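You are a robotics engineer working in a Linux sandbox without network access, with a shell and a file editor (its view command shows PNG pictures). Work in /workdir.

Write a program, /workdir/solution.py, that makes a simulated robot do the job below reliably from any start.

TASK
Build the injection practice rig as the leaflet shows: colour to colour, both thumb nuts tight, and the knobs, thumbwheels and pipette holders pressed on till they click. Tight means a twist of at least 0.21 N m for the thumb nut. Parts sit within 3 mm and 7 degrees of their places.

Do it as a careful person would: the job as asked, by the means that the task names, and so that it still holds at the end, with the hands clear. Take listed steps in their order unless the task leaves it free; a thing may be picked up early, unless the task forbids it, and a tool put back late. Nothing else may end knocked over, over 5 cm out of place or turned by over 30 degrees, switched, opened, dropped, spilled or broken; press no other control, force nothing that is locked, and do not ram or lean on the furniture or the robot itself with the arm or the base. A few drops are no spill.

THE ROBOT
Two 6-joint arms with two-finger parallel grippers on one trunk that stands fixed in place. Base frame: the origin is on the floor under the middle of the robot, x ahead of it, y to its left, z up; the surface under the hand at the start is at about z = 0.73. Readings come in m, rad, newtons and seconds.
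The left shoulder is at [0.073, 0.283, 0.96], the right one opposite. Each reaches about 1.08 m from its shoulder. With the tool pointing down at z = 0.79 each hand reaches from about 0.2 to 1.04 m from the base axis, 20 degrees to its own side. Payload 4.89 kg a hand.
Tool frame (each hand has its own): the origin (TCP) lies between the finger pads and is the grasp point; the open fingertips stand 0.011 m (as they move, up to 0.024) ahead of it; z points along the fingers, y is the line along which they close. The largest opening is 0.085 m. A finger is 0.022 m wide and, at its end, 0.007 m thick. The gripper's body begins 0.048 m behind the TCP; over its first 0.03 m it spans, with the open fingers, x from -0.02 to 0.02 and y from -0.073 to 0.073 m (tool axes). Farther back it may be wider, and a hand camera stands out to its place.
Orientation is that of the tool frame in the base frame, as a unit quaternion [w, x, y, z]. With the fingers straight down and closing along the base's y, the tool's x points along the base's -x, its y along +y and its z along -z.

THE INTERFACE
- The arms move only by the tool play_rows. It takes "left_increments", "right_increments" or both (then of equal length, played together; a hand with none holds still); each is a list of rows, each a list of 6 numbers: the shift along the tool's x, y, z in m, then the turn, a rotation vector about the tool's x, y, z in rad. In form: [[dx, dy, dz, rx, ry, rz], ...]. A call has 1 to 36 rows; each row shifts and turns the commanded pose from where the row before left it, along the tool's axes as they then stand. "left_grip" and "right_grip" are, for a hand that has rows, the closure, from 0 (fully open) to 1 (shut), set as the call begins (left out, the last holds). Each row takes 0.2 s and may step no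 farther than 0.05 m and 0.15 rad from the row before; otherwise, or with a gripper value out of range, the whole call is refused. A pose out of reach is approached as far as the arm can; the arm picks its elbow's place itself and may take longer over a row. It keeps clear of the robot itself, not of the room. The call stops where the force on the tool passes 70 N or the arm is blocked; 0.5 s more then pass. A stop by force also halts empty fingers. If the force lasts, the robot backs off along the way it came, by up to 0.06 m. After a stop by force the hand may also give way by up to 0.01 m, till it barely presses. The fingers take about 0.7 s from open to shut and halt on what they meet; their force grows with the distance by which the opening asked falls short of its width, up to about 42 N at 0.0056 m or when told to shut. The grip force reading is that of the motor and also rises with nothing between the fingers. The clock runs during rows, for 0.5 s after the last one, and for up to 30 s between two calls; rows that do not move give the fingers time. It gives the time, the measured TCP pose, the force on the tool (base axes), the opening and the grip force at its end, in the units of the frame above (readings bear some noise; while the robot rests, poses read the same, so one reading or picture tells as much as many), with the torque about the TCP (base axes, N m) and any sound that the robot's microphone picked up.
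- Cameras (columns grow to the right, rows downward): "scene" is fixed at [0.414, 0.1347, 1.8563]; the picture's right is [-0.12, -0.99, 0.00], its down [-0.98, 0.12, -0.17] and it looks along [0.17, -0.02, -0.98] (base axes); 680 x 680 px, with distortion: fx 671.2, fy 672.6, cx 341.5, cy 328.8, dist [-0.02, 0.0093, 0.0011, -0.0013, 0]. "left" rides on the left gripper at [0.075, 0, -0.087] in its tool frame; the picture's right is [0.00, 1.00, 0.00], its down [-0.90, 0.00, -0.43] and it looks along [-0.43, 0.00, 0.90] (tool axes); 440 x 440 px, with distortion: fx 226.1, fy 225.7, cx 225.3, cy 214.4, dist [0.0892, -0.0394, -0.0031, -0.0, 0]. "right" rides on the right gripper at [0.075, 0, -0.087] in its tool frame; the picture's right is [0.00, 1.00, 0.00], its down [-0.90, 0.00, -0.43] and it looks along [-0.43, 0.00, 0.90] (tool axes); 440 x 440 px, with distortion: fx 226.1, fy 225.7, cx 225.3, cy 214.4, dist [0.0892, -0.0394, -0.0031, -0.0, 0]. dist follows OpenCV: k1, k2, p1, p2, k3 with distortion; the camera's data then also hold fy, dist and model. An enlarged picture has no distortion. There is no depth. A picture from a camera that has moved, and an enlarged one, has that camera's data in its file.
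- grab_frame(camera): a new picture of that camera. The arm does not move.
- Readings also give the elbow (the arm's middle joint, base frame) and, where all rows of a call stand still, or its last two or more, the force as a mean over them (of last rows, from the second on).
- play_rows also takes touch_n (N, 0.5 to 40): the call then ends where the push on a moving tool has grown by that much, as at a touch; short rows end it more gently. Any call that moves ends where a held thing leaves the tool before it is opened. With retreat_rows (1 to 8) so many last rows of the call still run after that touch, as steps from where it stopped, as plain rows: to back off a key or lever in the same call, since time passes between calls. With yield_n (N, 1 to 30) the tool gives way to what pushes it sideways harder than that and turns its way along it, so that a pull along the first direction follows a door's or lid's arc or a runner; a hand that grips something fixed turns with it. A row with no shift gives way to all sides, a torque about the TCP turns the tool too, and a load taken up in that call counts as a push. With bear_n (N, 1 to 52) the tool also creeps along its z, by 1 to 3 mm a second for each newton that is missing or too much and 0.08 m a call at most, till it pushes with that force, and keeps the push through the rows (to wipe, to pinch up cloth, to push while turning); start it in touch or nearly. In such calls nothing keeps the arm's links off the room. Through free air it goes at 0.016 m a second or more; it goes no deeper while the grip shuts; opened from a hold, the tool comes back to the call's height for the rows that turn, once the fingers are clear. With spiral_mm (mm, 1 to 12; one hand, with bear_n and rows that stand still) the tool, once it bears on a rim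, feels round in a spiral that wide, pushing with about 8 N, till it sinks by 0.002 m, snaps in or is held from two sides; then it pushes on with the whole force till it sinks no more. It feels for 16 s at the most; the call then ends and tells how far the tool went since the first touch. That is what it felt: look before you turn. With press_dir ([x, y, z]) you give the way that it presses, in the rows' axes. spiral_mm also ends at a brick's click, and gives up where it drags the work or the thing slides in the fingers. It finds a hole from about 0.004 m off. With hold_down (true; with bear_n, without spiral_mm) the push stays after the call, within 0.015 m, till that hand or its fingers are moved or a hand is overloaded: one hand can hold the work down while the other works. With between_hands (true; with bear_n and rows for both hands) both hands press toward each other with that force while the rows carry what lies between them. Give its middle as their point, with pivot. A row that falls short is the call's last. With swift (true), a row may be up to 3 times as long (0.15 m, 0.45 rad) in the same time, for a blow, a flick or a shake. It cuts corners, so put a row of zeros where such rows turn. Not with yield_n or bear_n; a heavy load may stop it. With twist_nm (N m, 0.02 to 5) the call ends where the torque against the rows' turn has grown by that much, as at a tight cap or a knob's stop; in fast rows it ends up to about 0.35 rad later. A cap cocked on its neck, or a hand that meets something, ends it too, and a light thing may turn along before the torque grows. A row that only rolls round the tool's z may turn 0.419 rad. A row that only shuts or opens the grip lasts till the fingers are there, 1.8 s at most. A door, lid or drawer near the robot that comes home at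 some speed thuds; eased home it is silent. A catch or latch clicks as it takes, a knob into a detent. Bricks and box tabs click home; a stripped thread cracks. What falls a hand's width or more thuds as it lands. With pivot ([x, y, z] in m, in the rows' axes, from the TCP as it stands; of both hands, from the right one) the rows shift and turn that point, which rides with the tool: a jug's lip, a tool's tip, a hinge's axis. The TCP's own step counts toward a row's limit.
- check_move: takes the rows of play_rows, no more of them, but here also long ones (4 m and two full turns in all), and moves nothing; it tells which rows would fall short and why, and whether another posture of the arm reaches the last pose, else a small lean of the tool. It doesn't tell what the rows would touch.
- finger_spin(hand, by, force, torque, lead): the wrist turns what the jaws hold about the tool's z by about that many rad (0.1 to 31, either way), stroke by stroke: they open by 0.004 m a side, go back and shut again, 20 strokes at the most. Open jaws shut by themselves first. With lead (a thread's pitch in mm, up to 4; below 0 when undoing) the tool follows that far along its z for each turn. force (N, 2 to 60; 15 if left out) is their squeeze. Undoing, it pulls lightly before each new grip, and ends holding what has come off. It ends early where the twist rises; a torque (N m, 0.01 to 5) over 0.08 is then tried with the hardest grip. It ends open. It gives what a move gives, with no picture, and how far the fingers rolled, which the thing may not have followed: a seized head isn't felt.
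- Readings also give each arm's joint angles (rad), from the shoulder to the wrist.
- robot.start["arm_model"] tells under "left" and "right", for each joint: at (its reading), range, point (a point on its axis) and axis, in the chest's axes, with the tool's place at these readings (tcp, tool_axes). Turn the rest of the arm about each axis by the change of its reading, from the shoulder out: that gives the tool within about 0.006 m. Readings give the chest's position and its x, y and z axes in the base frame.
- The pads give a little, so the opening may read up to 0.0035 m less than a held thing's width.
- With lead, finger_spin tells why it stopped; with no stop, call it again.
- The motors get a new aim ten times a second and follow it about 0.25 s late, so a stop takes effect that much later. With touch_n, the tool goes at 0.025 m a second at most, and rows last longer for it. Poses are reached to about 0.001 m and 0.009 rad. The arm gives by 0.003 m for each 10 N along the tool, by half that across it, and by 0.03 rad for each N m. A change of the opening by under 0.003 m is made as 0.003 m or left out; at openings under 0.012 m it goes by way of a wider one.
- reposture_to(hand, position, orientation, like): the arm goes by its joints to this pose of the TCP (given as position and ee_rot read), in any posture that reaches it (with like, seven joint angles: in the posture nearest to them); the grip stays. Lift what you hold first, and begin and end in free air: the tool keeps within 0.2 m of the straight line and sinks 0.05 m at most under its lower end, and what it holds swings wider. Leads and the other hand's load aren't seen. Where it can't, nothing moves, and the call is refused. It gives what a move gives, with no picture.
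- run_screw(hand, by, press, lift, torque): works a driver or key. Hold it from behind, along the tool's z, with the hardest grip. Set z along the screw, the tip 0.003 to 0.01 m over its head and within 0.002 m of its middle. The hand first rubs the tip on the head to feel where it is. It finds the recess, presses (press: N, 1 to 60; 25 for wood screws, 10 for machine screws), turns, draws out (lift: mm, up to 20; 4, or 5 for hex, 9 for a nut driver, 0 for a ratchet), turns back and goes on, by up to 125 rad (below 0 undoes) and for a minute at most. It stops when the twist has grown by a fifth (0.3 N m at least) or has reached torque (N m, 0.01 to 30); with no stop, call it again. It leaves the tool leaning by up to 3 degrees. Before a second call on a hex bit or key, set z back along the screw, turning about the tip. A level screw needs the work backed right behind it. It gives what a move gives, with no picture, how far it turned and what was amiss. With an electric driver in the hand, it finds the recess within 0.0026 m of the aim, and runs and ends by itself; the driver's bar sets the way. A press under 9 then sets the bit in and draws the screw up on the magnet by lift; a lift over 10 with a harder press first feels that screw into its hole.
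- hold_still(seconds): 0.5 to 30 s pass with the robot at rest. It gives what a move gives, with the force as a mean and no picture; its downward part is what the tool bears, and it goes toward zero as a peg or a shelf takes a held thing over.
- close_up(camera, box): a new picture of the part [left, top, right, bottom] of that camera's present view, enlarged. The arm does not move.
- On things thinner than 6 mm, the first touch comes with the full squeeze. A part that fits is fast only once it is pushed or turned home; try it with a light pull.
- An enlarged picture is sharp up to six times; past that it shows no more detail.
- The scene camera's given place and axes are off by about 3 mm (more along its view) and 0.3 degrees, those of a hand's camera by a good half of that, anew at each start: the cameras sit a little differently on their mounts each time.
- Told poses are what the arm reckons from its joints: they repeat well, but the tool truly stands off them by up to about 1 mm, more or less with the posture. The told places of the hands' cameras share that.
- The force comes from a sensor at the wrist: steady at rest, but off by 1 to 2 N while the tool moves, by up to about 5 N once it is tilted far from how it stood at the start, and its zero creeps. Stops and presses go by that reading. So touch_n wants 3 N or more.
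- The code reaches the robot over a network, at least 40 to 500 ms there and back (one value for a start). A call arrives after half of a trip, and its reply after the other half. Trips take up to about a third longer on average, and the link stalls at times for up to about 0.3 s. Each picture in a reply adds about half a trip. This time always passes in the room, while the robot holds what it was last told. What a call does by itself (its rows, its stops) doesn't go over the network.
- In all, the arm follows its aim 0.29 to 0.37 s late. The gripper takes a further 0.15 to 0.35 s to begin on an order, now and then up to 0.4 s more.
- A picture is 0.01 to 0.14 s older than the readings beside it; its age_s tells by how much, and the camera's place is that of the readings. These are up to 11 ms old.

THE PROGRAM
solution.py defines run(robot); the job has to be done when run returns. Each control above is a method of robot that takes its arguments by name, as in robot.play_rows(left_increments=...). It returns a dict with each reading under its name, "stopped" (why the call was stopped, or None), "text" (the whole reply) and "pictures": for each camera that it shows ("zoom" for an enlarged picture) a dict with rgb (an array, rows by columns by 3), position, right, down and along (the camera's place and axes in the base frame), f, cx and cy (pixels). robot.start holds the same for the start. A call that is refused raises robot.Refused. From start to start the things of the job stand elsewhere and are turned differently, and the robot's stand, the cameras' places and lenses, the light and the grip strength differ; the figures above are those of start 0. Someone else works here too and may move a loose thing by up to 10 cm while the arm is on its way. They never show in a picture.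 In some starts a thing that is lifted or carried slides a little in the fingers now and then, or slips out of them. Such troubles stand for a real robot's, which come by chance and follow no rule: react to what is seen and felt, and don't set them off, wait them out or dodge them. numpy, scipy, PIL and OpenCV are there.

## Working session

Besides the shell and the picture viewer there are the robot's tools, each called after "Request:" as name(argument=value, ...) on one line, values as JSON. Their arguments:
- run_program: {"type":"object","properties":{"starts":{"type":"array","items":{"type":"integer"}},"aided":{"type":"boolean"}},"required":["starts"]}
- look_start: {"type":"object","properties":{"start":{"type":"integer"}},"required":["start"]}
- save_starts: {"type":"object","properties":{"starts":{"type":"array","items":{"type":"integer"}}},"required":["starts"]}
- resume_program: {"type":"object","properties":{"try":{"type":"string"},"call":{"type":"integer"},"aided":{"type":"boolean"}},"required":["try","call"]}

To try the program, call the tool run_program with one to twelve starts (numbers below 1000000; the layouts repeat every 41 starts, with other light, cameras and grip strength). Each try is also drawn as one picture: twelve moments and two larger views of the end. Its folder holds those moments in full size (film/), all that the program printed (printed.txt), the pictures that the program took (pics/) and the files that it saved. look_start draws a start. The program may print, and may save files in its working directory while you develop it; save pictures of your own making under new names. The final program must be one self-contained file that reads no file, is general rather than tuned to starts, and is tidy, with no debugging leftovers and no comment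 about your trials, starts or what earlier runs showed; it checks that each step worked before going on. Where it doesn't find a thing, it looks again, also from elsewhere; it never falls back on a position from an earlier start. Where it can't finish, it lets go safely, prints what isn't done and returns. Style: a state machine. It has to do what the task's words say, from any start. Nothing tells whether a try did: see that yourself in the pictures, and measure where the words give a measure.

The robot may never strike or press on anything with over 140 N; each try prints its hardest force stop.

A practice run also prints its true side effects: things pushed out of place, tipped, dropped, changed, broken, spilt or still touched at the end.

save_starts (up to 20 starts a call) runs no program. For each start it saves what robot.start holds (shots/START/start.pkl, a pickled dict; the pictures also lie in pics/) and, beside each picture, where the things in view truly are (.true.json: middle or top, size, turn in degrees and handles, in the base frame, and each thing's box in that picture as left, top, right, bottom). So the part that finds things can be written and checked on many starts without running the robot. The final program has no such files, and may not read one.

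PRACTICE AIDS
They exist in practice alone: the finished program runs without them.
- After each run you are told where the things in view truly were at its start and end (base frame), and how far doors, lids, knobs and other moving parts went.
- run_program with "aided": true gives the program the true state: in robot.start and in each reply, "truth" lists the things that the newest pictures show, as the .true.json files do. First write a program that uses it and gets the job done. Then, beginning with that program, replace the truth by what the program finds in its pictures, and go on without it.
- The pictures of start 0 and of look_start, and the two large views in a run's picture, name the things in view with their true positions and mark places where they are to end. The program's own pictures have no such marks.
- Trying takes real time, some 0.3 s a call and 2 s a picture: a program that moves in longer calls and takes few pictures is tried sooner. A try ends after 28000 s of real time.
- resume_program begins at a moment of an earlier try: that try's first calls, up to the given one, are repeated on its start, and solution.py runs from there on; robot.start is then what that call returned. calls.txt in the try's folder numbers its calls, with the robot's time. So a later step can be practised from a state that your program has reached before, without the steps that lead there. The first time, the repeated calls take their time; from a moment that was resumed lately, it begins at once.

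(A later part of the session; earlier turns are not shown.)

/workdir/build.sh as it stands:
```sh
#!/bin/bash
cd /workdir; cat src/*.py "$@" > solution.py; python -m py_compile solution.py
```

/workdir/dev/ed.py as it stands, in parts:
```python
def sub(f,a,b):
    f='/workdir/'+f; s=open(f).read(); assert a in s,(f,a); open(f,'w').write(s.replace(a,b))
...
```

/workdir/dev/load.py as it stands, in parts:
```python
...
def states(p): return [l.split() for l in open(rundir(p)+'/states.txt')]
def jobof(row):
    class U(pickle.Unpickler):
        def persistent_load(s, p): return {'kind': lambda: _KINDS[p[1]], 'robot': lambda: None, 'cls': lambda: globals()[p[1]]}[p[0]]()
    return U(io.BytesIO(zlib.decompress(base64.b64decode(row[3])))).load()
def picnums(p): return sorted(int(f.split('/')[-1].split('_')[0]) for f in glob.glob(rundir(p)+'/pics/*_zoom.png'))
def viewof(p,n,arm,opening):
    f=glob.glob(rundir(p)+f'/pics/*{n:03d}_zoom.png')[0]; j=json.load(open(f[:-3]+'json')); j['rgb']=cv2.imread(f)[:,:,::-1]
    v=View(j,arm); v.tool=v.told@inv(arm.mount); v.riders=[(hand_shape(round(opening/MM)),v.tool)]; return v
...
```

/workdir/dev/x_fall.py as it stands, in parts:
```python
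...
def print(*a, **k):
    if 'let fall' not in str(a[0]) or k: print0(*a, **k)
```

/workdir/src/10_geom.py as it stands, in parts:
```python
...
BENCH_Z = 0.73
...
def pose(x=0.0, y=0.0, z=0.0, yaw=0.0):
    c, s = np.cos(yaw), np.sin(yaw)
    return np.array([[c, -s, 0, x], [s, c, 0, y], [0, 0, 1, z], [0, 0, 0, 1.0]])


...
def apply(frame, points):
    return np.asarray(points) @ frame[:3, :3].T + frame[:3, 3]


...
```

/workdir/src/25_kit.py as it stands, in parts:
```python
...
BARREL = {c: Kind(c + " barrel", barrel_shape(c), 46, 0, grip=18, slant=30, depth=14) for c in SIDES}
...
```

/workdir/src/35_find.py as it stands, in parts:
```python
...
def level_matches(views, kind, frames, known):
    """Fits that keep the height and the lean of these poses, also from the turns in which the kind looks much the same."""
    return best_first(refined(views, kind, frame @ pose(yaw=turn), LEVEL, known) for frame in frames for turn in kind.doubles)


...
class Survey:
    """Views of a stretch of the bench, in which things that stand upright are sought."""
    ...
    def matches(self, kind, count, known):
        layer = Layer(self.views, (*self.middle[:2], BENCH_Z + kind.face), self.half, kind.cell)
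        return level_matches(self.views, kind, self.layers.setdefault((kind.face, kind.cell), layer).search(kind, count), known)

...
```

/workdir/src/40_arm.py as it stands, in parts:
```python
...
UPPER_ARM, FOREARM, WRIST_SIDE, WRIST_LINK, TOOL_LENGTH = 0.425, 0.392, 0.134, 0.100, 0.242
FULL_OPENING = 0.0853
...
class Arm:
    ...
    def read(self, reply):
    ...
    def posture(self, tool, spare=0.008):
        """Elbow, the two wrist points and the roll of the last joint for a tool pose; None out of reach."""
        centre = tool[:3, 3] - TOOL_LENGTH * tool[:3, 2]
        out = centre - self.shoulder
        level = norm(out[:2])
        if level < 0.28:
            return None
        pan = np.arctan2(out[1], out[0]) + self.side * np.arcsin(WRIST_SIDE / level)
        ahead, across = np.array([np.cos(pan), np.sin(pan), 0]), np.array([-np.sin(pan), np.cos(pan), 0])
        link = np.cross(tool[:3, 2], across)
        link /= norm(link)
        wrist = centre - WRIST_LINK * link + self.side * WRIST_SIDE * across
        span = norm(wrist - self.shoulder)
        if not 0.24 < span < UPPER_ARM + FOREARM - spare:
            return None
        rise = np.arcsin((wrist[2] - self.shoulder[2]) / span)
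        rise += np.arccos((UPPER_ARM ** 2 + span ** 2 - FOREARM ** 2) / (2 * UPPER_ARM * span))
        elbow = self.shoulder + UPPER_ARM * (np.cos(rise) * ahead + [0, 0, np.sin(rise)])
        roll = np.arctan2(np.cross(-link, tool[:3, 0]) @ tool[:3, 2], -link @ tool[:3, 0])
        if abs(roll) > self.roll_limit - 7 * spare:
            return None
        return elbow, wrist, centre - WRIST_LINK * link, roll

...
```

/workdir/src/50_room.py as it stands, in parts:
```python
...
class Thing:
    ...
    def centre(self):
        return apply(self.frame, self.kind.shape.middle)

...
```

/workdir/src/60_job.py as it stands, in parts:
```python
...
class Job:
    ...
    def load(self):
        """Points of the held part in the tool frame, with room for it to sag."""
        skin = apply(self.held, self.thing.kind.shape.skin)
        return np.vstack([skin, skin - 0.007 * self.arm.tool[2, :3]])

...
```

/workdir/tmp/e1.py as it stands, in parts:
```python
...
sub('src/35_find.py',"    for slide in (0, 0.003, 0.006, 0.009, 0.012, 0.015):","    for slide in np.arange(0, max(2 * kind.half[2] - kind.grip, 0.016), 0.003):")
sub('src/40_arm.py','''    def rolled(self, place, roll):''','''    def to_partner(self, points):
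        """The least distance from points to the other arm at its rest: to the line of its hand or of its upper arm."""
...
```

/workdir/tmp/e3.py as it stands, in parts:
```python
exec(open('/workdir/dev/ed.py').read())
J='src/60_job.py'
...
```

```bash
cd /workdir && python - <<'E'
exec(open('/workdir/dev/ed.py').read())
sub('src/40_arm.py','''        if not 0.24 < span < UPPER_ARM + FOREARM - spare:
''','''        is_folded = self.side * across @ tool[:3, 2] > 0.84 - 5 * spare
        if is_folded or not 0.24 < span < UPPER_ARM + FOREARM - spare:
''')
E
cat dev/dry2.sh; cat dev/dry.py | head -70
```

```text
#!/bin/bash
# dry2.sh rate first last
cd /workdir; timeout 570 python dev/dry.py $1 $(seq $2 2 $3) > tmp/o1 2>&1 & timeout 570 python dev/dry.py $1 $(seq $(($2+1)) 2 $3) > tmp/o2 2>&1; wait; cat tmp/o1 tmp/o2 | sort -n -s
# dry run: python dev/dry.py DROPRATE seed...   (seed<26: true layout; else layout seed%26 with parts shuffled among places of all layouts)
import sys,os
os.environ['OMP_NUM_THREADS']=os.environ['OPENBLAS_NUM_THREADS']='1'
_main=__name__; __name__='x'; exec(open('/workdir/dev/t_plan.py').read())
np.set_printoptions(precision=3,suppress=True,linewidth=170)
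class M:
    def __init__(s,kind,frame,merit=0.9): s.frame,s.merit,s.extent,s.evidence,s.centre=frame,merit,100,merit,apply(frame,kind.shape.middle)
W=Rb()
find_near=lambda v,k,f,*a:[M(k,f)]
find_held=lambda v,k,t,h:M(k,t@h)
refined=lambda v,k,f,*a,**kw:M(k,f)
settled=lambda v,k,m,kn:m.frame
def find_anyhow(v,k,mid,half,known,g=()):
    f=W.true.get(W.job.thing,W.job.thing.frame)
    return [M(k,f,0.9 if np.abs(apply(f,k.shape.middle)-mid)[:2].max()<half+0.001 else 0.1)]
Arm.look=lambda s,b=None:None
def lying(kind,x,y,rng,upright=False):
    u=rng.random()
    turn=upended(kind.up) if upright or u<0.4 else DOWN if u<0.55 and kind not in (RISER,*BARREL.values(),*HOLDER.values(),*COARSE.values(),GOLD) else twist([0,0,0,rng.choice([-1,1])*np.pi/2,0,0])
    if kind in (INSERT,DISH,*COARSE.values()) and abs(turn[2,2])<0.5: turn=np.eye(4)
    f=pose(x,y,0,rng.uniform(-3.14,3.14))@turn@pose(*-kind.shape.middle)
    return raised(f,BENCH_Z-apply(f,kind.shape.skin)[:,2].min())
def fits(room,t,f,gap):
    p=apply(raised(f,0.002),t.kind.shape.skin); return min(room.to_things(p,[t],owner=(t.kind.shape,f)),room.to_fixtures(p))>gap and apply(inv(room.bench),f[:3,3])[0]>0.03
def play(s,poses,opening=None,**o):
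    job=W.job; st=job.state.__name__; W.calls+=1; W.rows+=len(poses); s.stopped=None
    if W.calls>1500: raise RuntimeError('endless')
    if any(s.posture(p,0) is None for p in poses): W.log.append('UNREACH:'+st)
    if opening is not None:
        grips=st in ('take','screw','tighten') and opening<job.grasp.width
        s.opening=job.grasp.width if grips else min(opening,FULL_OPENING)
    if st in ('carry','set_down') and job.held is not None and len(poses)>6 and not o:
        W.high.append(max(apply(p@job.held,job.thing.kind.shape.skin)[:,2].min() for p in poses)-BENCH_Z)
        if W.rng.random()<W.rate:
            s.tool=poses[W.rng.integers(len(poses))]
            for i in range(999):
                f=lying(job.thing.kind,*(s.tool[:2,3]+W.rng.normal(size=2)*(0.03+0.001*i)),W.rng)
                if fits(job.room,job.thing,f,0.0005): break
            W.true[job.thing]=f; W.log.append(f'drop:{job.thing.kind.name.split()[-1]}{f[2,2]:.0f}'); s.opening=0; raise Dropped('slip')
    s.tool=poses[-1]
    if 'touch_n' in o: s.tool=raised(s.tool,{'insert':0.003,'set_down':0.002,'press':0.004,'drag':0.006}.get(st,0))
    if st=='push': s.clicked=True
    s.torque=np.array([0,0,0.35*(st=='tighten')])
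    return not ('twist_nm' in o)
Arm.play=play
_ex=Job.examine
def examine(s,g):
    r=_ex(s,g)
    if r: W.true.pop(s.thing,None)
    return r
Job.examine=examine
def trace(s,tag,**k):
    if tag=='TROUBLE' and str(k['why'])!='slip':
        W.log.append(f'T[{s.state.__name__}:{s.thing.kind.name.split()[-1]}:{k["why"]}]')
    if tag in ('set down','drag'): W.log.append(tag[:4])
Job.trace=trace
_print=print
def print(*a,**k):
    if a[0].startswith('Not done'): W.log.append('FAILED '+a[0].split(',')[0])
PLACES=np.array([apply(inv(B[n]),t['centre']) for n in range(26) for t in truth_of(n)[1:] if t['name'] in NAMES])
import faulthandler
def dry(seed,rate):
    faulthandler.dump_traceback_later(200,exit=True)
    job=W.job=mkjob(seed%26); room=job.room; job.robot.Refused=KeyError; rng=W.rng=np.random.default_rng(seed); W.rate=rate; W.true={}; W.log=[]; W.calls=W.rows=0; W.high=[]
    loose=[s.thing for s in job.steps if s.kind not in HOLDER.values() and (seed>25 or s.thing.lost)]
    for t in loose: t.lost=True
    for t in loose:
        while t.lost:
            t.frame=lying(t.kind,*(apply(room.bench,rng.choice(PLACES))[:2]+rng.normal(size=2)*0.012),rng,True)
            t.lost=not (fits(room,t,t.frame,0.016) and room.to_fixtures(apply(t.frame,t.kind.shape.skin))>0.028 and norm(t.frame[:2,3])<1.13)
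```

```bash
cd /workdir && sed -i 's/^def examine(s,g):/def examine(s,g,*a):/; s/r=_ex(s,g)$/r=_ex(s,g,*a)/' dev/dry.py && time dev/dry2.sh 0.2 0 25 | cut -c1-50,51-400 | sed 's/drop:[a-z-]*[01]//g; s/set //g; s/  */ /g' | cut -c1-200
```

```text
0 30s rows 2777 high 102/140 x2 
1 29s rows 2475 high 108/145 
2 32s rows 3895 high 95/193 x2 x2 x2 
3 54s rows 3108 high 97/161 x3 x2 
4 29s rows 2792 high 98/174 x4 x3
5 40s rows 3142 high 91/196 x2 x2 
6 40s rows 2927 high 107/192 
7 46s rows 3378 high 101/164 x2 x2 
8 27s rows 2660 high 104/158 x2 x2 
9 32s rows 3306 high 100/155 x3 x2 x2 
10 21s rows 3245 high 100/140 
11 21s rows 3179 high 103/320 x2 x2 x2 
12 21s rows 2986 high 93/167 drag x3 
13 17s rows 2773 high 97/173 x2 x2 
14 49s rows 3550 high 94/175 x2 
15 24s rows 2825 high 104/193 x2 x2 
16 18s rows 2072 high 112/166 x2
17 33s rows 2874 high 99/193 x3 x2 x2
18 31s rows 2411 high 107/196 x2 
19 34s rows 3437 high 115/185 x3 UNREACH:insert UNREACH:release x2 x2 
20 27s rows 2578 high 108/154 x2 x2
21 48s rows 2868 high 104/159 x2 
22 41s rows 3283 high 97/190 x2 x2 
23 55s rows 4039 high 95/180 x3 
24 50s rows 3385 high 102/186 x2 x2 x2 
25 37s rows 4139 high 97/183 x2 x2 
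real	8m6.789s
user	14m47.471s
sys	0m0.362s
```

```bash
cd /workdir && ./build.sh dev/hook.py && sed 's/W.log.append(.UNREACH:.+st)/W.log.append("UNREACH:"+st+job.step.name+s.name+str(poses[-1][:3,3])+str(np.array(tool_angles(poses[-1]))\/DEG)+str([None if s.posture(p,0) is None else round(s.posture(p,0)[3],2) for p in poses]))/' dev/dry.py > tmp/dry19.py && (python tmp/dry19.py 0.2 19 > tmp/o19 2>&1 &)
```

```text
(no output)
```

Request:
run_program(starts=[18,5,7,9,11,22,23,24], aided=true)

```text
start 18: the program ran to its end; ended at 1230 s after 490 calls; force stops 0; side effects: none; picture: runs/034_start18/film.png
truly, at the start (base frame, m): injection rig base middle [0.651, 0.149, 0.776], turned -92.0 degrees; riser block middle [0.465, 0.242, 0.737], turned 162.0 degrees; teal coarse drive middle [0.719, 0.419, 0.745], turned 110.0 degrees; fine drive middle [0.868, 0.519, 0.739], turned 5.0 degrees; gold holder arm middle [0.622, 0.403, 0.74], turned 59.0 degrees; teal injector barrel middle [0.425, 0.341, 0.757], turned 56.0 degrees; riser block middle [0.514, 0.179, 0.737], turned -43.0 degrees; red coarse drive middle [0.608, -0.061, 0.745], turned -85.0 degrees; fine drive middle [0.438, 0.092, 0.739], turned 105.0 degrees; gold holder arm middle [0.483, -0.021, 0.74], turned 4.0 degrees; red injector barrel middle [0.757, -0.12, 0.757], turned 49.0 degrees; round stage insert middle [0.709, 0.527, 0.737], turned 73.0 degrees; practice dish middle [0.608, -0.171, 0.736], turned 145.0 degrees; thumb nut middle [0.565, 0.492, 0.738], turned -165.0 degrees; blue drive knob middle [0.412, 0.423, 0.739], turned -132.0 degrees; black injector thumbwheel middle [0.865, 0.452, 0.738], turned 56.0 degrees
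truly, at the end (base frame, m): injection rig base middle [0.652, 0.151, 0.776], turned -92.0 degrees; riser block middle [0.687, 0.28, 0.753], turned -92.0 degrees; teal coarse drive middle [0.67, 0.282, 0.775], turned -92.0 degrees; fine drive middle [0.687, 0.28, 0.791], turned -92.0 degrees; gold holder arm middle [0.687, 0.269, 0.81], turned -92.0 degrees; teal injector barrel middle [0.613, 0.223, 0.773], turned 48.0 degrees; riser block middle [0.678, 0.02, 0.753], turned 87.0 degrees; red coarse drive middle [0.661, 0.02, 0.775], turned -93.0 degrees; fine drive middle [0.678, 0.021, 0.791], turned 88.0 degrees; gold holder arm middle [0.678, 0.031, 0.81], turned 88.0 degrees; red injector barrel middle [0.608, 0.083, 0.773], turned 46.0 degrees; round stage insert middle [0.682, 0.151, 0.756], turned -40.0 degrees; practice dish middle [0.683, 0.15, 0.765], turned 130.0 degrees; thumb nut middle [0.687, 0.29, 0.82], turned -6.0 degrees; blue drive knob middle [0.652, 0.292, 0.791], turned -121.0 degrees; black injector thumbwheel middle [0.613, 0.223, 0.8], turned -172.0 degrees
fine drive on the red side: the part slipped out
thumb nut on the teal side: tight at 0.32 N m
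thumb nut on the red side: tight at 0.30 N m
The rig is built.

start 5: the program ran to its end; ended at 1230 s after 500 calls; force stops 0; side effects: none; picture: runs/034_start5/film.png
truly, at the start (base frame, m): injection rig base middle [0.581, 0.222, 0.776], turned -87.0 degrees; riser block middle [0.408, 0.416, 0.737], turned 164.0 degrees; teal coarse drive middle [0.544, 0.51, 0.745], turned -163.0 degrees; fine drive middle [0.719, 0.415, 0.739], turned -173.0 degrees; gold holder arm middle [0.344, 0.298, 0.74], turned 114.0 degrees; teal injector barrel middle [0.446, 0.533, 0.757], turned 24.0 degrees; riser block middle [0.609, -0.035, 0.737], turned -101.0 degrees; red coarse drive middle [0.432, 0.109, 0.745], turned -25.0 degrees; fine drive middle [0.43, -0.146, 0.739], turned 41.0 degrees; gold holder arm middle [0.458, -0.026, 0.74], turned 23.0 degrees; red injector barrel middle [0.763, -0.059, 0.757], turned 64.0 degrees; round stage insert middle [0.433, 0.257, 0.737], turned 131.0 degrees; practice dish middle [0.779, -0.117, 0.736], turned 73.0 degrees; thumb nut middle [0.703, 0.524, 0.738], turned 166.0 degrees; blue drive knob middle [0.653, 0.482, 0.739], turned 53.0 degrees; black injector thumbwheel middle [0.57, 0.619, 0.738], turned 7.0 degrees
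truly, at the end (base frame, m): injection rig base middle [0.58, 0.223, 0.776], turned -86.0 degrees; riser block middle [0.602, 0.354, 0.753], turned -86.0 degrees; teal coarse drive middle [0.585, 0.354, 0.775], turned -85.0 degrees; fine drive middle [0.601, 0.354, 0.791], turned -86.0 degrees; gold holder arm middle [0.602, 0.343, 0.81], turned -87.0 degrees; teal injector barrel middle [0.534, 0.29, 0.773], turned 155.0 degrees; riser block middle [0.618, 0.095, 0.753], turned 94.0 degrees; red coarse drive middle [0.601, 0.093, 0.775], turned -86.0 degrees; fine drive middle [0.618, 0.095, 0.791], turned 94.0 degrees; gold holder arm middle [0.618, 0.105, 0.81], turned 92.0 degrees; red injector barrel middle [0.543, 0.15, 0.773], turned -177.0 degrees; round stage insert middle [0.61, 0.225, 0.756], turned -18.0 degrees; practice dish middle [0.611, 0.225, 0.765], turned 58.0 degrees; thumb nut middle [0.601, 0.364, 0.82], turned -22.0 degrees; blue drive knob middle [0.565, 0.362, 0.791], turned 121.0 degrees; black injector thumbwheel middle [0.534, 0.29, 0.8], turned -152.0 degrees
stage insert: the part slipped out
thumb nut on the teal side: tight at 0.27 N m
thumb nut on the red side: tight at 0.29 N m
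The rig is built.

start 7: the program ran to its end; ended at 1335 s after 534 calls; force stops 0; side effects: none; picture: runs/034_start7/film.png
truly, at the start (base frame, m): injection rig base middle [0.701, 0.156, 0.776], turned -94.0 degrees; riser block middle [0.546, 0.305, 0.737], turned -99.0 degrees; teal coarse drive middle [0.716, 0.427, 0.745], turned 71.0 degrees; fine drive middle [0.903, 0.423, 0.739], turned 120.0 degrees; gold holder arm middle [0.484, 0.339, 0.74], turned 76.0 degrees; teal injector barrel middle [0.523, 0.455, 0.757], turned 144.0 degrees; riser block middle [0.53, 0.102, 0.737], turned 58.0 degrees; red coarse drive middle [0.532, -0.123, 0.745], turned -87.0 degrees; fine drive middle [0.507, -0.232, 0.739], turned -132.0 degrees; gold holder arm middle [0.761, -0.152, 0.74], turned -8.0 degrees; red injector barrel middle [0.649, -0.046, 0.757], turned 11.0 degrees; round stage insert middle [0.814, 0.367, 0.737], turned 3.0 degrees; practice dish middle [0.716, -0.061, 0.736], turned -89.0 degrees; thumb nut middle [0.836, 0.457, 0.738], turned 53.0 degrees; blue drive knob middle [0.78, 0.506, 0.739], turned -118.0 degrees; black injector thumbwheel middle [0.712, 0.515, 0.738], turned 146.0 degrees
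truly, at the end (base frame, m): injection rig base middle [0.701, 0.156, 0.776], turned -94.0 degrees; riser block middle [0.74, 0.284, 0.753], turned -94.0 degrees; teal coarse drive middle [0.723, 0.286, 0.775], turned -94.0 degrees; fine drive middle [0.74, 0.283, 0.791], turned -94.0 degrees; gold holder arm middle [0.739, 0.273, 0.81], turned -94.0 degrees; teal injector barrel middle [0.664, 0.229, 0.773], turned 132.0 degrees; riser block middle [0.721, 0.024, 0.753], turned 86.0 degrees; red coarse drive middle [0.705, 0.024, 0.775], turned -94.0 degrees; fine drive middle [0.721, 0.025, 0.791], turned 86.0 degrees; gold holder arm middle [0.722, 0.036, 0.81], turned 86.0 degrees; red injector barrel middle [0.654, 0.09, 0.773], turned 32.0 degrees; round stage insert middle [0.73, 0.154, 0.756], turned 113.0 degrees; practice dish middle [0.73, 0.154, 0.765], turned 88.0 degrees; thumb nut middle [0.741, 0.294, 0.82], turned -145.0 degrees; blue drive knob middle [0.705, 0.296, 0.791], turned -132.0 degrees; black injector thumbwheel middle [0.664, 0.229, 0.8], turned 52.0 degrees
dish: the part slipped out
riser on the red side: the part slipped out
thumb nut on the teal side: tight at 0.29 N m
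thumb nut on the red side: the part slipped out
thumb nut on the red side: tight at 0.29 N m
knob on the teal side: the part slipped out
teal barrel on the teal side: the part slipped out
The rig is built.

start 9: the program ran to its end; ended at 1351 s after 558 calls; force stops 0; side effects: none; picture: runs/034_start9/film.png
truly, at the start (base frame, m): injection rig base middle [0.749, 0.189, 0.776], turned -89.0 degrees; riser block middle [0.954, 0.419, 0.737], turned -104.0 degrees; teal coarse drive middle [0.82, 0.425, 0.745], turned -129.0 degrees; fine drive middle [0.615, 0.177, 0.739], turned 141.0 degrees; gold holder arm middle [0.889, 0.33, 0.74], turned -90.0 degrees; teal injector barrel middle [0.671, 0.444, 0.757], turned 17.0 degrees; riser block middle [0.94, -0.196, 0.737], turned -117.0 degrees; red coarse drive middle [0.585, -0.069, 0.745], turned 9.0 degrees; fine drive middle [0.567, 0.099, 0.739], turned -18.0 degrees; gold holder arm middle [0.709, -0.11, 0.74], turned 156.0 degrees; red injector barrel middle [0.661, -0.05, 0.757], turned 164.0 degrees; round stage insert middle [0.58, 0.419, 0.737], turned -124.0 degrees; practice dish middle [0.813, -0.094, 0.736], turned -28.0 degrees; thumb nut middle [0.611, 0.542, 0.738], turned 23.0 degrees; blue drive knob middle [0.701, 0.503, 0.739], turned -129.0 degrees; black injector thumbwheel middle [0.613, 0.325, 0.738], turned -103.0 degrees
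truly, at the end (base frame, m): injection rig base middle [0.749, 0.189, 0.776], turned -88.0 degrees; riser block middle [0.776, 0.32, 0.753], turned -88.0 degrees; teal coarse drive middle [0.758, 0.32, 0.775], turned -88.0 degrees; fine drive middle [0.776, 0.32, 0.791], turned -88.0 degrees; gold holder arm middle [0.776, 0.309, 0.81], turned -88.0 degrees; teal injector barrel middle [0.705, 0.258, 0.773], turned 108.0 degrees; riser block middle [0.782, 0.06, 0.753], turned 91.0 degrees; red coarse drive middle [0.765, 0.058, 0.775], turned -88.0 degrees; fine drive middle [0.782, 0.06, 0.791], turned 92.0 degrees; gold holder arm middle [0.782, 0.072, 0.81], turned 92.0 degrees; red injector barrel middle [0.709, 0.118, 0.773], turned -160.0 degrees; round stage insert middle [0.779, 0.19, 0.756], turned -156.0 degrees; practice dish middle [0.779, 0.19, 0.765], turned 16.0 degrees; thumb nut middle [0.775, 0.33, 0.82], turned -147.0 degrees; blue drive knob middle [0.739, 0.329, 0.791], turned -84.0 degrees; black injector thumbwheel middle [0.705, 0.258, 0.8], turned 8.0 degrees
teal coarse drive on the teal side: the part slipped out
fine drive on the red side: the part slipped out
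thumb nut on the teal side: tight at 0.29 N m
thumb nut on the red side: tight at 0.34 N m
knob on the teal side: the part slipped out
thumbwheel on the red side: the part slipped out
The rig is built.

start 11: the program ran to its end; ended at 1210 s after 572 calls; force stops 0; side effects: none; picture: runs/034_start11/film.png
truly, at the start (base frame, m): injection rig base middle [0.639, 0.158, 0.776], turned -88.0 degrees; riser block middle [0.507, 0.492, 0.737], turned -28.0 degrees; teal coarse drive middle [0.592, 0.491, 0.745], turned -151.0 degrees; fine drive middle [0.747, 0.372, 0.739], turned 69.0 degrees; gold holder arm middle [0.454, 0.164, 0.74], turned 40.0 degrees; teal injector barrel middle [0.751, 0.296, 0.757], turned -70.0 degrees; riser block middle [0.499, -0.141, 0.737], turned 19.0 degrees; red coarse drive middle [0.447, 0.048, 0.745], turned 111.0 degrees; fine drive middle [0.495, -0.041, 0.739], turned -38.0 degrees; gold holder arm middle [0.4, -0.168, 0.74], turned -149.0 degrees; red injector barrel middle [0.754, -0.026, 0.757], turned -147.0 degrees; round stage insert middle [0.838, 0.406, 0.737], turned 98.0 degrees; practice dish middle [0.826, -0.167, 0.736], turned 164.0 degrees; thumb nut middle [0.746, 0.523, 0.738], turned 113.0 degrees; blue drive knob middle [0.505, 0.259, 0.739], turned -124.0 degrees; black injector thumbwheel middle [0.811, 0.489, 0.738], turned -18.0 degrees
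truly, at the end (base frame, m): injection rig base middle [0.639, 0.158, 0.776], turned -88.0 degrees; riser block middle [0.664, 0.289, 0.753], turned -88.0 degrees; teal coarse drive middle [0.648, 0.289, 0.775], turned -88.0 degrees; fine drive middle [0.664, 0.289, 0.791], turned -89.0 degrees; gold holder arm middle [0.665, 0.277, 0.81], turned -88.0 degrees; teal injector barrel middle [0.595, 0.226, 0.773], turned -111.0 degrees; red coarse drive middle [0.656, 0.027, 0.775], turned -88.0 degrees; fine drive middle [0.673, 0.029, 0.791], turned 92.0 degrees; gold holder arm middle [0.673, 0.04, 0.81], turned 92.0 degrees; red injector barrel middle [0.599, 0.086, 0.773], turned 119.0 degrees; round stage insert middle [0.669, 0.159, 0.756], turned -141.0 degrees; practice dish middle [0.669, 0.159, 0.765], turned -157.0 degrees; thumb nut middle [0.664, 0.299, 0.82], turned -79.0 degrees; blue drive knob middle [0.628, 0.297, 0.791], turned -28.0 degrees; black injector thumbwheel middle [0.595, 0.226, 0.8], turned 38.0 degrees; teal pipette holder middle [0.667, 0.215, 0.809], turned -88.0 degrees
thumb nut on the teal side: tight at 0.32 N m
thumb nut on the red side: tight at 0.30 N m
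knob on the red side: the part slipped out
thumbwheel on the red side: the part slipped out
The rig is built.

start 22: the program ran to its end; ended at 1190 s after 559 calls; force stops 0; side effects: none; picture: runs/034_start22/film.png
truly, at the start (base frame, m): injection rig base middle [0.657, 0.311, 0.776], turned -88.0 degrees; riser block middle [0.511, 0.427, 0.737], turned 55.0 degrees; teal coarse drive middle [0.697, 0.635, 0.745], turned 94.0 degrees; fine drive middle [0.746, 0.561, 0.739], turned 2.0 degrees; gold holder arm middle [0.63, 0.52, 0.74], turned 27.0 degrees; teal injector barrel middle [0.886, 0.683, 0.757], turned -57.0 degrees; riser block middle [0.779, 0.113, 0.737], turned 61.0 degrees; red coarse drive middle [0.685, -0.022, 0.745], turned -118.0 degrees; fine drive middle [0.594, -0.032, 0.739], turned -38.0 degrees; gold holder arm middle [0.537, 0.321, 0.74], turned 108.0 degrees; red injector barrel middle [0.487, 0.223, 0.757], turned 69.0 degrees; round stage insert middle [0.583, 0.626, 0.737], turned 84.0 degrees; practice dish middle [0.672, 0.076, 0.736], turned -12.0 degrees; thumb nut middle [0.51, 0.678, 0.738], turned 106.0 degrees; blue drive knob middle [0.451, 0.645, 0.739], turned -115.0 degrees; black injector thumbwheel middle [0.808, 0.628, 0.738], turned 114.0 degrees
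truly, at the end (base frame, m): injection rig base middle [0.657, 0.311, 0.776], turned -88.0 degrees; riser block middle [0.684, 0.442, 0.753], turned -89.0 degrees; teal coarse drive middle [0.667, 0.442, 0.775], turned -88.0 degrees; fine drive middle [0.684, 0.442, 0.791], turned -89.0 degrees; gold holder arm middle [0.684, 0.431, 0.81], turned -89.0 degrees; teal injector barrel middle [0.613, 0.38, 0.773], turned 24.0 degrees; riser block middle [0.69, 0.182, 0.753], turned 91.0 degrees; red coarse drive middle [0.674, 0.18, 0.775], turned -88.0 degrees; fine drive middle [0.691, 0.182, 0.791], turned 92.0 degrees; gold holder arm middle [0.69, 0.193, 0.81], turned 91.0 degrees; red injector barrel middle [0.617, 0.24, 0.773], turned 163.0 degrees; round stage insert middle [0.686, 0.312, 0.756], turned -169.0 degrees; practice dish middle [0.686, 0.312, 0.765], turned -14.0 degrees; thumb nut middle [0.683, 0.452, 0.82], turned -73.0 degrees; blue drive knob middle [0.648, 0.451, 0.791], turned -73.0 degrees; black injector thumbwheel middle [0.613, 0.38, 0.8], turned 175.0 degrees
thumb nut on the teal side: tight at 0.29 N m
thumb nut on the red side: tight at 0.27 N m
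The rig is built.

start 23: the program ran to its end; ended at 1348 s after 522 calls; force stops 0; side effects: none; picture: runs/034_start23/film.png
truly, at the start (base frame, m): injection rig base middle [0.606, 0.206, 0.776], turned -86.0 degrees; riser block middle [0.414, 0.47, 0.737], turned -173.0 degrees; teal coarse drive middle [0.514, 0.542, 0.745], turned -11.0 degrees; fine drive middle [0.458, 0.102, 0.739], turned -87.0 degrees; gold holder arm middle [0.469, 0.279, 0.74], turned 2.0 degrees; teal injector barrel middle [0.497, 0.194, 0.757], turned -43.0 degrees; riser block middle [0.658, -0.102, 0.737], turned 90.0 degrees; red coarse drive middle [0.633, -0.004, 0.745], turned -88.0 degrees; fine drive middle [0.466, 0.007, 0.739], turned -18.0 degrees; gold holder arm middle [0.531, -0.124, 0.74], turned 139.0 degrees; red injector barrel middle [0.396, -0.118, 0.757], turned 135.0 degrees; round stage insert middle [0.701, 0.578, 0.737], turned 33.0 degrees; practice dish middle [0.723, -0.026, 0.736], turned -18.0 degrees; thumb nut middle [0.655, 0.496, 0.738], turned 25.0 degrees; blue drive knob middle [0.591, 0.597, 0.739], turned 94.0 degrees; black injector thumbwheel middle [0.577, 0.411, 0.738], turned -180.0 degrees
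truly, at the end (base frame, m): injection rig base middle [0.605, 0.206, 0.776], turned -86.0 degrees; riser block middle [0.625, 0.339, 0.753], turned -85.0 degrees; teal coarse drive middle [0.608, 0.338, 0.775], turned -85.0 degrees; fine drive middle [0.625, 0.338, 0.791], turned -86.0 degrees; gold holder arm middle [0.625, 0.327, 0.81], turned -86.0 degrees; teal injector barrel middle [0.558, 0.273, 0.773], turned -45.0 degrees; red coarse drive middle [0.629, 0.077, 0.775], turned -85.0 degrees; fine drive middle [0.646, 0.079, 0.791], turned 95.0 degrees; gold holder arm middle [0.645, 0.09, 0.81], turned 94.0 degrees; red injector barrel middle [0.569, 0.133, 0.773], turned -178.0 degrees; round stage insert middle [0.635, 0.209, 0.756], turned -157.0 degrees; practice dish middle [0.635, 0.209, 0.765], turned -56.0 degrees; thumb nut middle [0.624, 0.348, 0.82], turned -9.0 degrees; blue drive knob middle [0.588, 0.345, 0.791], turned -81.0 degrees; black injector thumbwheel middle [0.558, 0.273, 0.8], turned -109.0 degrees; teal pipette holder middle [0.629, 0.265, 0.809], turned -87.0 degrees
thumb nut on the teal side: tight at 0.30 N m
thumb nut on the red side: the part slipped out
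thumb nut on the red side: tight at 0.30 N m
red pipette holder on the red side: the fingers are empty
red barrel on the red side: the part slipped out
The rig is built.

start 24: the program ran to its end; ended at 952 s after 468 calls; force stops 0; side effects: none; picture: runs/034_start24/film.png
truly, at the start (base frame, m): injection rig base middle [0.694, 0.11, 0.776], turned -92.0 degrees; riser block middle [0.702, 0.423, 0.737], turned -1.0 degrees; teal coarse drive middle [0.601, 0.387, 0.745], turned -77.0 degrees; fine drive middle [0.476, 0.141, 0.739], turned -100.0 degrees; gold holder arm middle [0.813, 0.326, 0.74], turned 64.0 degrees; teal injector barrel middle [0.611, 0.474, 0.757], turned 144.0 degrees; riser block middle [0.846, -0.187, 0.737], turned 93.0 degrees; red coarse drive middle [0.689, -0.116, 0.745], turned -76.0 degrees; fine drive middle [0.567, -0.296, 0.739], turned -70.0 degrees; gold holder arm middle [0.696, -0.197, 0.74], turned 9.0 degrees; red injector barrel middle [0.456, 0.019, 0.757], turned 58.0 degrees; round stage insert middle [1.0, 0.403, 0.737], turned 2.0 degrees; practice dish middle [0.798, -0.119, 0.736], turned 49.0 degrees; thumb nut middle [0.547, 0.253, 0.738], turned -47.0 degrees; blue drive knob middle [0.66, 0.501, 0.739], turned 97.0 degrees; black injector thumbwheel middle [0.822, 0.409, 0.738], turned -62.0 degrees
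truly, at the end (base frame, m): injection rig base middle [0.694, 0.11, 0.776], turned -93.0 degrees; riser block middle [0.73, 0.239, 0.753], turned -93.0 degrees; teal coarse drive middle [0.713, 0.24, 0.775], turned -93.0 degrees; fine drive middle [0.73, 0.238, 0.791], turned -93.0 degrees; gold holder arm middle [0.73, 0.227, 0.81], turned -93.0 degrees; teal injector barrel middle [0.656, 0.182, 0.773], turned 73.0 degrees; riser block middle [0.719, -0.022, 0.753], turned 87.0 degrees; red coarse drive middle [0.701, -0.022, 0.775], turned -92.0 degrees; fine drive middle [0.719, -0.021, 0.791], turned 87.0 degrees; gold holder arm middle [0.719, -0.01, 0.81], turned 87.0 degrees; red injector barrel middle [0.649, 0.041, 0.773], turned 68.0 degrees; round stage insert middle [0.725, 0.108, 0.756], turned 111.0 degrees; practice dish middle [0.725, 0.108, 0.765], turned -79.0 degrees; thumb nut middle [0.73, 0.248, 0.82], turned -95.0 degrees; blue drive knob middle [0.694, 0.25, 0.791], turned -86.0 degrees; black injector thumbwheel middle [0.656, 0.182, 0.8], turned 41.0 degrees
thumb nut on the teal side: tight at 0.33 N m
thumb nut on the red side: tight at 0.35 N m
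The rig is built.
```

```bash
cd /workdir; cat tmp/o19 | cut -c1-900; python dev/brief.py '034*' | cut -c1-300; grep -h "missing" runs/034*/trace.txt | sed 's/.*missing/missing/' | tr '\n' ' '
```

```text
19 34s rows 3437 high 115/185 drop:insert1 set x3 drop:arm1 UNREACH:insertgold arm on the teal sideleft[0.381 0.302 0.823][170.   0.][np.float64(0.23), np.float64(0.23), np.float64(0.23), np.float64(0.23), np.float64(0.23), np.float64(0.23), np.float64(0.23), np.float64(0.23), np.float64(0.23), np.float64(0.23), np.float64(0.23), np.float64(0.23), np.float64(0.23), np.float64(0.23), np.float64(0.23), np.float64(0.23), np.float64(0.23), np.float64
## 034_start11
  75 real=310 riser teal: R17l-15 a.87 P21l0 a.90 low[70.7 59.6 -4.7] v.92
  115 real=495 teal coarse drive teal: R35l-15 a.93 P39l0 a.93 v.92
  137 real=578 red coarse drive red: P46l0 a.94 low[4.5 4.6 4.5] v.95
  186 real=817 gold arm teal: P70l0 a.09 s.91 e.94^ P74l0 a.95 v.92
  227 real=1039 thumb nut teal: R88l25 a.86 P92l0 a.87 T v.89
  357 real=2409 knob red: P132l0 a.78 !the_part_slipped_out s.84 e.84^ P138l3 a.83 pu v.84
  448 real=2802 thumbwheel teal: P179l15 a.86 e.85^
  466 real=2891 teal barrel teal: s.80 e.79^
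  493 real=3022 thumbwheel red: P198l0 a.83 !the_part_slipped_out s.93 e.80/-1.00 R204l-34 a.86 e.80/0.00 R209l55 a.78 e.82^ P214l0 a.86 pu v.86
  559 real=3266 None: inspect.00 inspect.00
  last == call 559 t=1191 cpu=126 real=3266 None | The rig is built.
## 034_start18
  46 real=213 stage insert: R2l25 a.06 s.84 e.82^ P6l-15 a.83 v.78
  144 real=744 fine drive teal: R49l-25 a.87 P53l0 a.90 v.90
  166 real=841 fine drive red: P60l0 a.89 !the_part_slipped_out s.89 e.82^ P66l0 a.88 v.91
  226 real=1179 thumb nut teal: R87l15 a.90 P91l0 a.82 T v.35 e.78^
  477 real=3502 None: inspect.00 inspect.00
  last == call 477 t=1203 cpu=119 real=3502 None | The rig is built.
## 034_start22
  46 real=197 stage insert: s.56 e.45 s.55 e.28 s.55 s.13 s.15 s.52 e.28 s.60 s.41 s.42 e.12 s.23 s.19 s.14 s.21 s.38 s.76 e.77^ P22l5 a.73 v.83
  302 real=1345 thumb nut teal: R93l-15 a.81 P97l0 a.90 T v.92
  546 real=3259 None: inspect.00 inspect.00
  last == call 546 t=1171 cpu=167 real=3259 None | The rig is built.
## 034_start23
  46 real=216 stage insert: R2l20 a.82 P6l0 a.85 v.82
  72 real=368 dish: P13l0 a.90 v.59
  114 real=611 teal coarse drive teal: R35l-10 a.93 P39l0 a.93 v.93
  254 real=1858 thumb nut red: P96l0 a.83 !the_part_slipped_out s.82 e.74^ P102l4 a.72 T v.90
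  326 real=2541 knob teal: R118l25 a.77 P122l0 a.73 pu v.85
  381 real=2885 red pipette holder red: P149l-4 a.81 !the_fingers_are_empty s.87 e.78^ P155l-2 a.85 pu v.86
  430 real=3232 red barrel red: P171l0 a.89 !the_part_slipped_out s.80 e.78^ P177l0 a.88 v.84
  509 real=3646 None: inspect.00 inspect.00
  last == call 509 t=1321 cpu=133 real=3646 None | The rig is built.
## 034_start24
  74 real=342 riser teal: R17l-15 a.86 P21l0 a.91 v.92
  192 real=827 thumb nut teal: P77l0 a.90 T T v.58
  257 real=1647 thumb nut red: P95l0 a.46 e.85^ P98l0 a.79 T v.75
  318 real=2164 knob teal: R113l-40 a.81 P117l0 a.82 pu v.85
  455 real=2855 None: inspect.00 inspect.00
  last == call 455 t=933 cpu=97 real=2855 None | The rig is built.
## 034_start5
  46 real=207 stage insert: P2r0 a.76 !the_part_slipped_out s.79 e.85^ P8r0 a.74 v.85
  176 real=929 gold arm teal: R65r0 a.93 P69l0 a.94 v.93
  215 real=1159 thumb nut teal: R83l-5 a.84 P87l0 a.89 T v.89
  429 real=3350 thumbwheel teal: R170l30 a.78 P174l0 a.78 pu v.85 pr+ v.88
  487 real=3705 None: inspect.00 inspect.00
  last == call 487 t=1205 cpu=87 real=3705 None | The rig is built.
## 034_start7
  60 real=291 dish: P9l0 a.91 !the_part_slipped_out s.91 e.86^ P15l0 a.91 v.81
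  92 real=440 riser teal: P23l0 a.94 low[69.9 58.9 -4.5] v.92
  107 real=521 riser red: P30l0 a.91 !the_part_slipped_out s.91 e.77^ P36l0 a.89 v.87
  223 real=1238 thumb nut teal: R85l15 a.89 P89l0 a.89 T v.89
  285 real=2084 thumb nut red: P105l0 a.83 !the_part_slipped_out s.87 e.80^ P111l2 a.83 T v.81
  354 real=2724 knob teal: P127l-20 a.69 !the_part_slipped_out s.90 e.83^ P133l3 a.85 pu v.82
  435 real=3146 teal barrel teal: P169l-5 a.86 !the_part_slipped_out s.85 e.79^ P175l0 a.86 v.87
  521 real=3598 None: inspect.00
  last == call 521 t=1309 cpu=149 real=3598 None | The rig is built.
## 034_start9
  105 real=507 teal coarse drive teal: P31l0 a.93 !the_part_slipped_out s.93 e.89^ P37l0 a.93 v.92
  166 real=805 fine drive red: P58l0 a.91 !the_part_slipped_out s.88 e.87^ P64l0 a.91 v.90
  227 real=1169 thumb nut teal: R85l-30 a.80 P89l0 a.51 e.83^ P92l-1 a.86 T v.82
  347 real=2620 knob teal: P123l-20 a.71 !the_part_slipped_out s.86 e.81^ P129l0 a.82 pu v.81
  480 real=3331 thumbwheel red: P190l0 a.88 !the_part_slipped_out s.91 e.77/-1.00 R196l56 a.89 e.79/0.02 R201l54 a.85 e.82^ P206l1 a.79 pu v.86
  545 real=3631 None: inspect.00 inspect.00
  last == call 545 t=1327 cpu=160 real=3631 None | The rig is built.
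missing=[] missing=[] missing=['teal barrel'] missing=[] missing=[] missing=[] missing=[] missing=[] 
```

```bash
cd /workdir && sed -n '/^  179/,/^  197/p' runs/034_start11/trace.txt | cut -c1-140 | grep -v base; sed -n '/^   77/,/^   97/p' runs/034_start24/trace.txt | grep -v "base\|gripped" | tail -12 | cut -c1-170; cat > tmp/q3.py <<'E'
exec(open('/workdir/dev/load.py').read())
def survey_views(p):
    rows=states(p); r=next(r for r in rows if r[1]=='next_step'); j=jobof(r)
    ns=picnums(p)[3:29]; arms={a.name:a for a in j.arms}
    order=['right']*12+['left']*8+['left']*3+['right']*3
    return j,[viewof(p,n,arms[a],FULL_OPENING) for n,a in zip(ns,order)]
if __name__=='__main__':
    j,views=survey_views('034_start22')
    ims=[cv2.resize(np.clip(v.image,0,255).astype(np.uint8)[:,:,::-1],(400,400)) for v in (views[17],views[19])]
    fs=[f for r,ns in (('11',(182,184)),('24',(94,96))) for n in ns for f in sorted(glob.glob(f'/workdir/runs/034_start{r}/t{n:03d}_*.jpg'))[:1]]+glob.glob('/workdir/runs/034_start9/t090_*')+glob.glob('/workdir/runs/034_start23/t020_*')
    ims+=[cv2.resize(cv2.imread(f),(400,400)) for f in fs]
    while len(ims)%4: ims.append(ims[0]*0)
    cv2.imwrite('/workdir/tmp/a.png',np.vstack([np.hstack(ims[i:i+4]) for i in range(0,len(ims),4)]))
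    k=BARREL['teal']; m=level_matches(views,k,[pose(0.886,0.683,BENCH_Z)],[])[0]; print(m.merit,m.extent,m.centre)
    b=Survey(views,apply(j.room.bench,[0.36,0.28,0]),0.56)
    print([(round(m.merit,2),(m.centre[:2]*100).round().tolist()) for m in b.matches(k,12,[])])
E
python tmp/q3.py | sed 's/np.float64//g'
```

```text
  179 plan thumbwheel left w34 o48 ang [116.  15.] tcp [ 0. -0. 28.]
  180 approach merit 0.86/100
  181 gripped 34.0 left=0.72
  182 in hand merit 0.90/102 shift [0.3 0.3 -0.2 -0.0 -0.1 0.0]
  184 support merit 0.30/105 shift [-0.2 0.3 0.0 0.0 -0.0 2.5]
  185 set down left=3.87
  186 examine merit 0.85/316 ev 9.8 alt 3.2 at [51.0 21.4 0.9] lie=[-0.00 0.00 1.00]
== call 466 t=994 cpu=97 real=2891 teal barrel on the teal side
  187 search merit 0.80/263 ev 8.1 alt 4.9 at [59.4 22.6 3.9]
  188 examine merit 0.79/248 ev 7.7 alt 4.3 at [59.4 22.6 4.0] lie=[-0.00 -0.00 1.00]
== call 478 t=1022 cpu=112 real=2945 thumbwheel on the teal side
  189 plan thumbwheel left w34 o48 ang [178.  -0.] tcp [ 0.  0. 26.]
  190 approach merit 0.88/106
  191 gripped 33.6 left=-0.08
  192 in hand merit 0.83/108 shift [-0.7 -0.1 0.1 0.1 0.5 -0.0]
  194 support merit 0.75/144 shift [-0.2 0.1 -0.0 0.0 0.0 -0.1]
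  195 lowered shift [0.3 0.1 -2.6 -0.1 0.1 0.3] shorts=[1.1]
      !! call 489: None ['heard: snap']
  196 pushed shift [-0.7 -0.5 -0.9 -0.0 -0.6 -0.1] short=-0.55 force=[-2.0 1.0 25.8]
  197 verify merit 0.89/106 shift [-0.2 0.0 0.2 0.0 0.1 0.0]
      !! call 227: stopped in row 15 (left hand): the torque grew by the amount asked []
   89 stroke turned=37.74 z=-3.44 torque=-0.12
   90 tighten twists=[10.0 11.0 11.0 12.0 13.0 14.0 14.0 14.0 15.0 16.0 18.0 20.0 25.0 36.0]
   91 stroke turned=0.01 z=-0.24 torque=0.33
      !! call 249: stopped in row 2 (left hand): the torque grew by the amount asked []
   92 stroke turned=0.01 z=0.06 torque=-0.10
   93 tighten twists=[33.0 38.0]
   94 verify merit 0.58/67 shift [-0.2 -1.5 0.2 -0.3 0.1 -0.0]
== call 257 t=507 cpu=51 real=1647 thumb nut on the red side
   95 plan thumb nut left w30 o44 ang [-101.    0.] tcp [ 0. -0. 27.]
   96 approach merit 0.46/68
   97 examine merit 0.85/202 ev 7.8 alt 3.8 at [60.8 -17.0 1.0] lie=[-0.00 -0.00 1.00]
0.804013427195081 269.5559282018712 [0.89 0.68 0.75]
[((0.23), [49.0, 22.0]), ((0.15), [36.0, 35.0]), ((0.1), [80.0, -25.0]), ((0.11), [37.0, 29.0]), ((0.08), [38.0, 17.0]), ((0.1), [76.0, -26.0]), ((0.1), [37.0, 23.0]), ((0.07), [43.0, 63.0]), ((0.06), [47.0, 19.0]), ((0.15), [96.0, 23.0]), ((0.1), [95.0, 22.0]), ((0.09), [83.0, 11.0])]
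```

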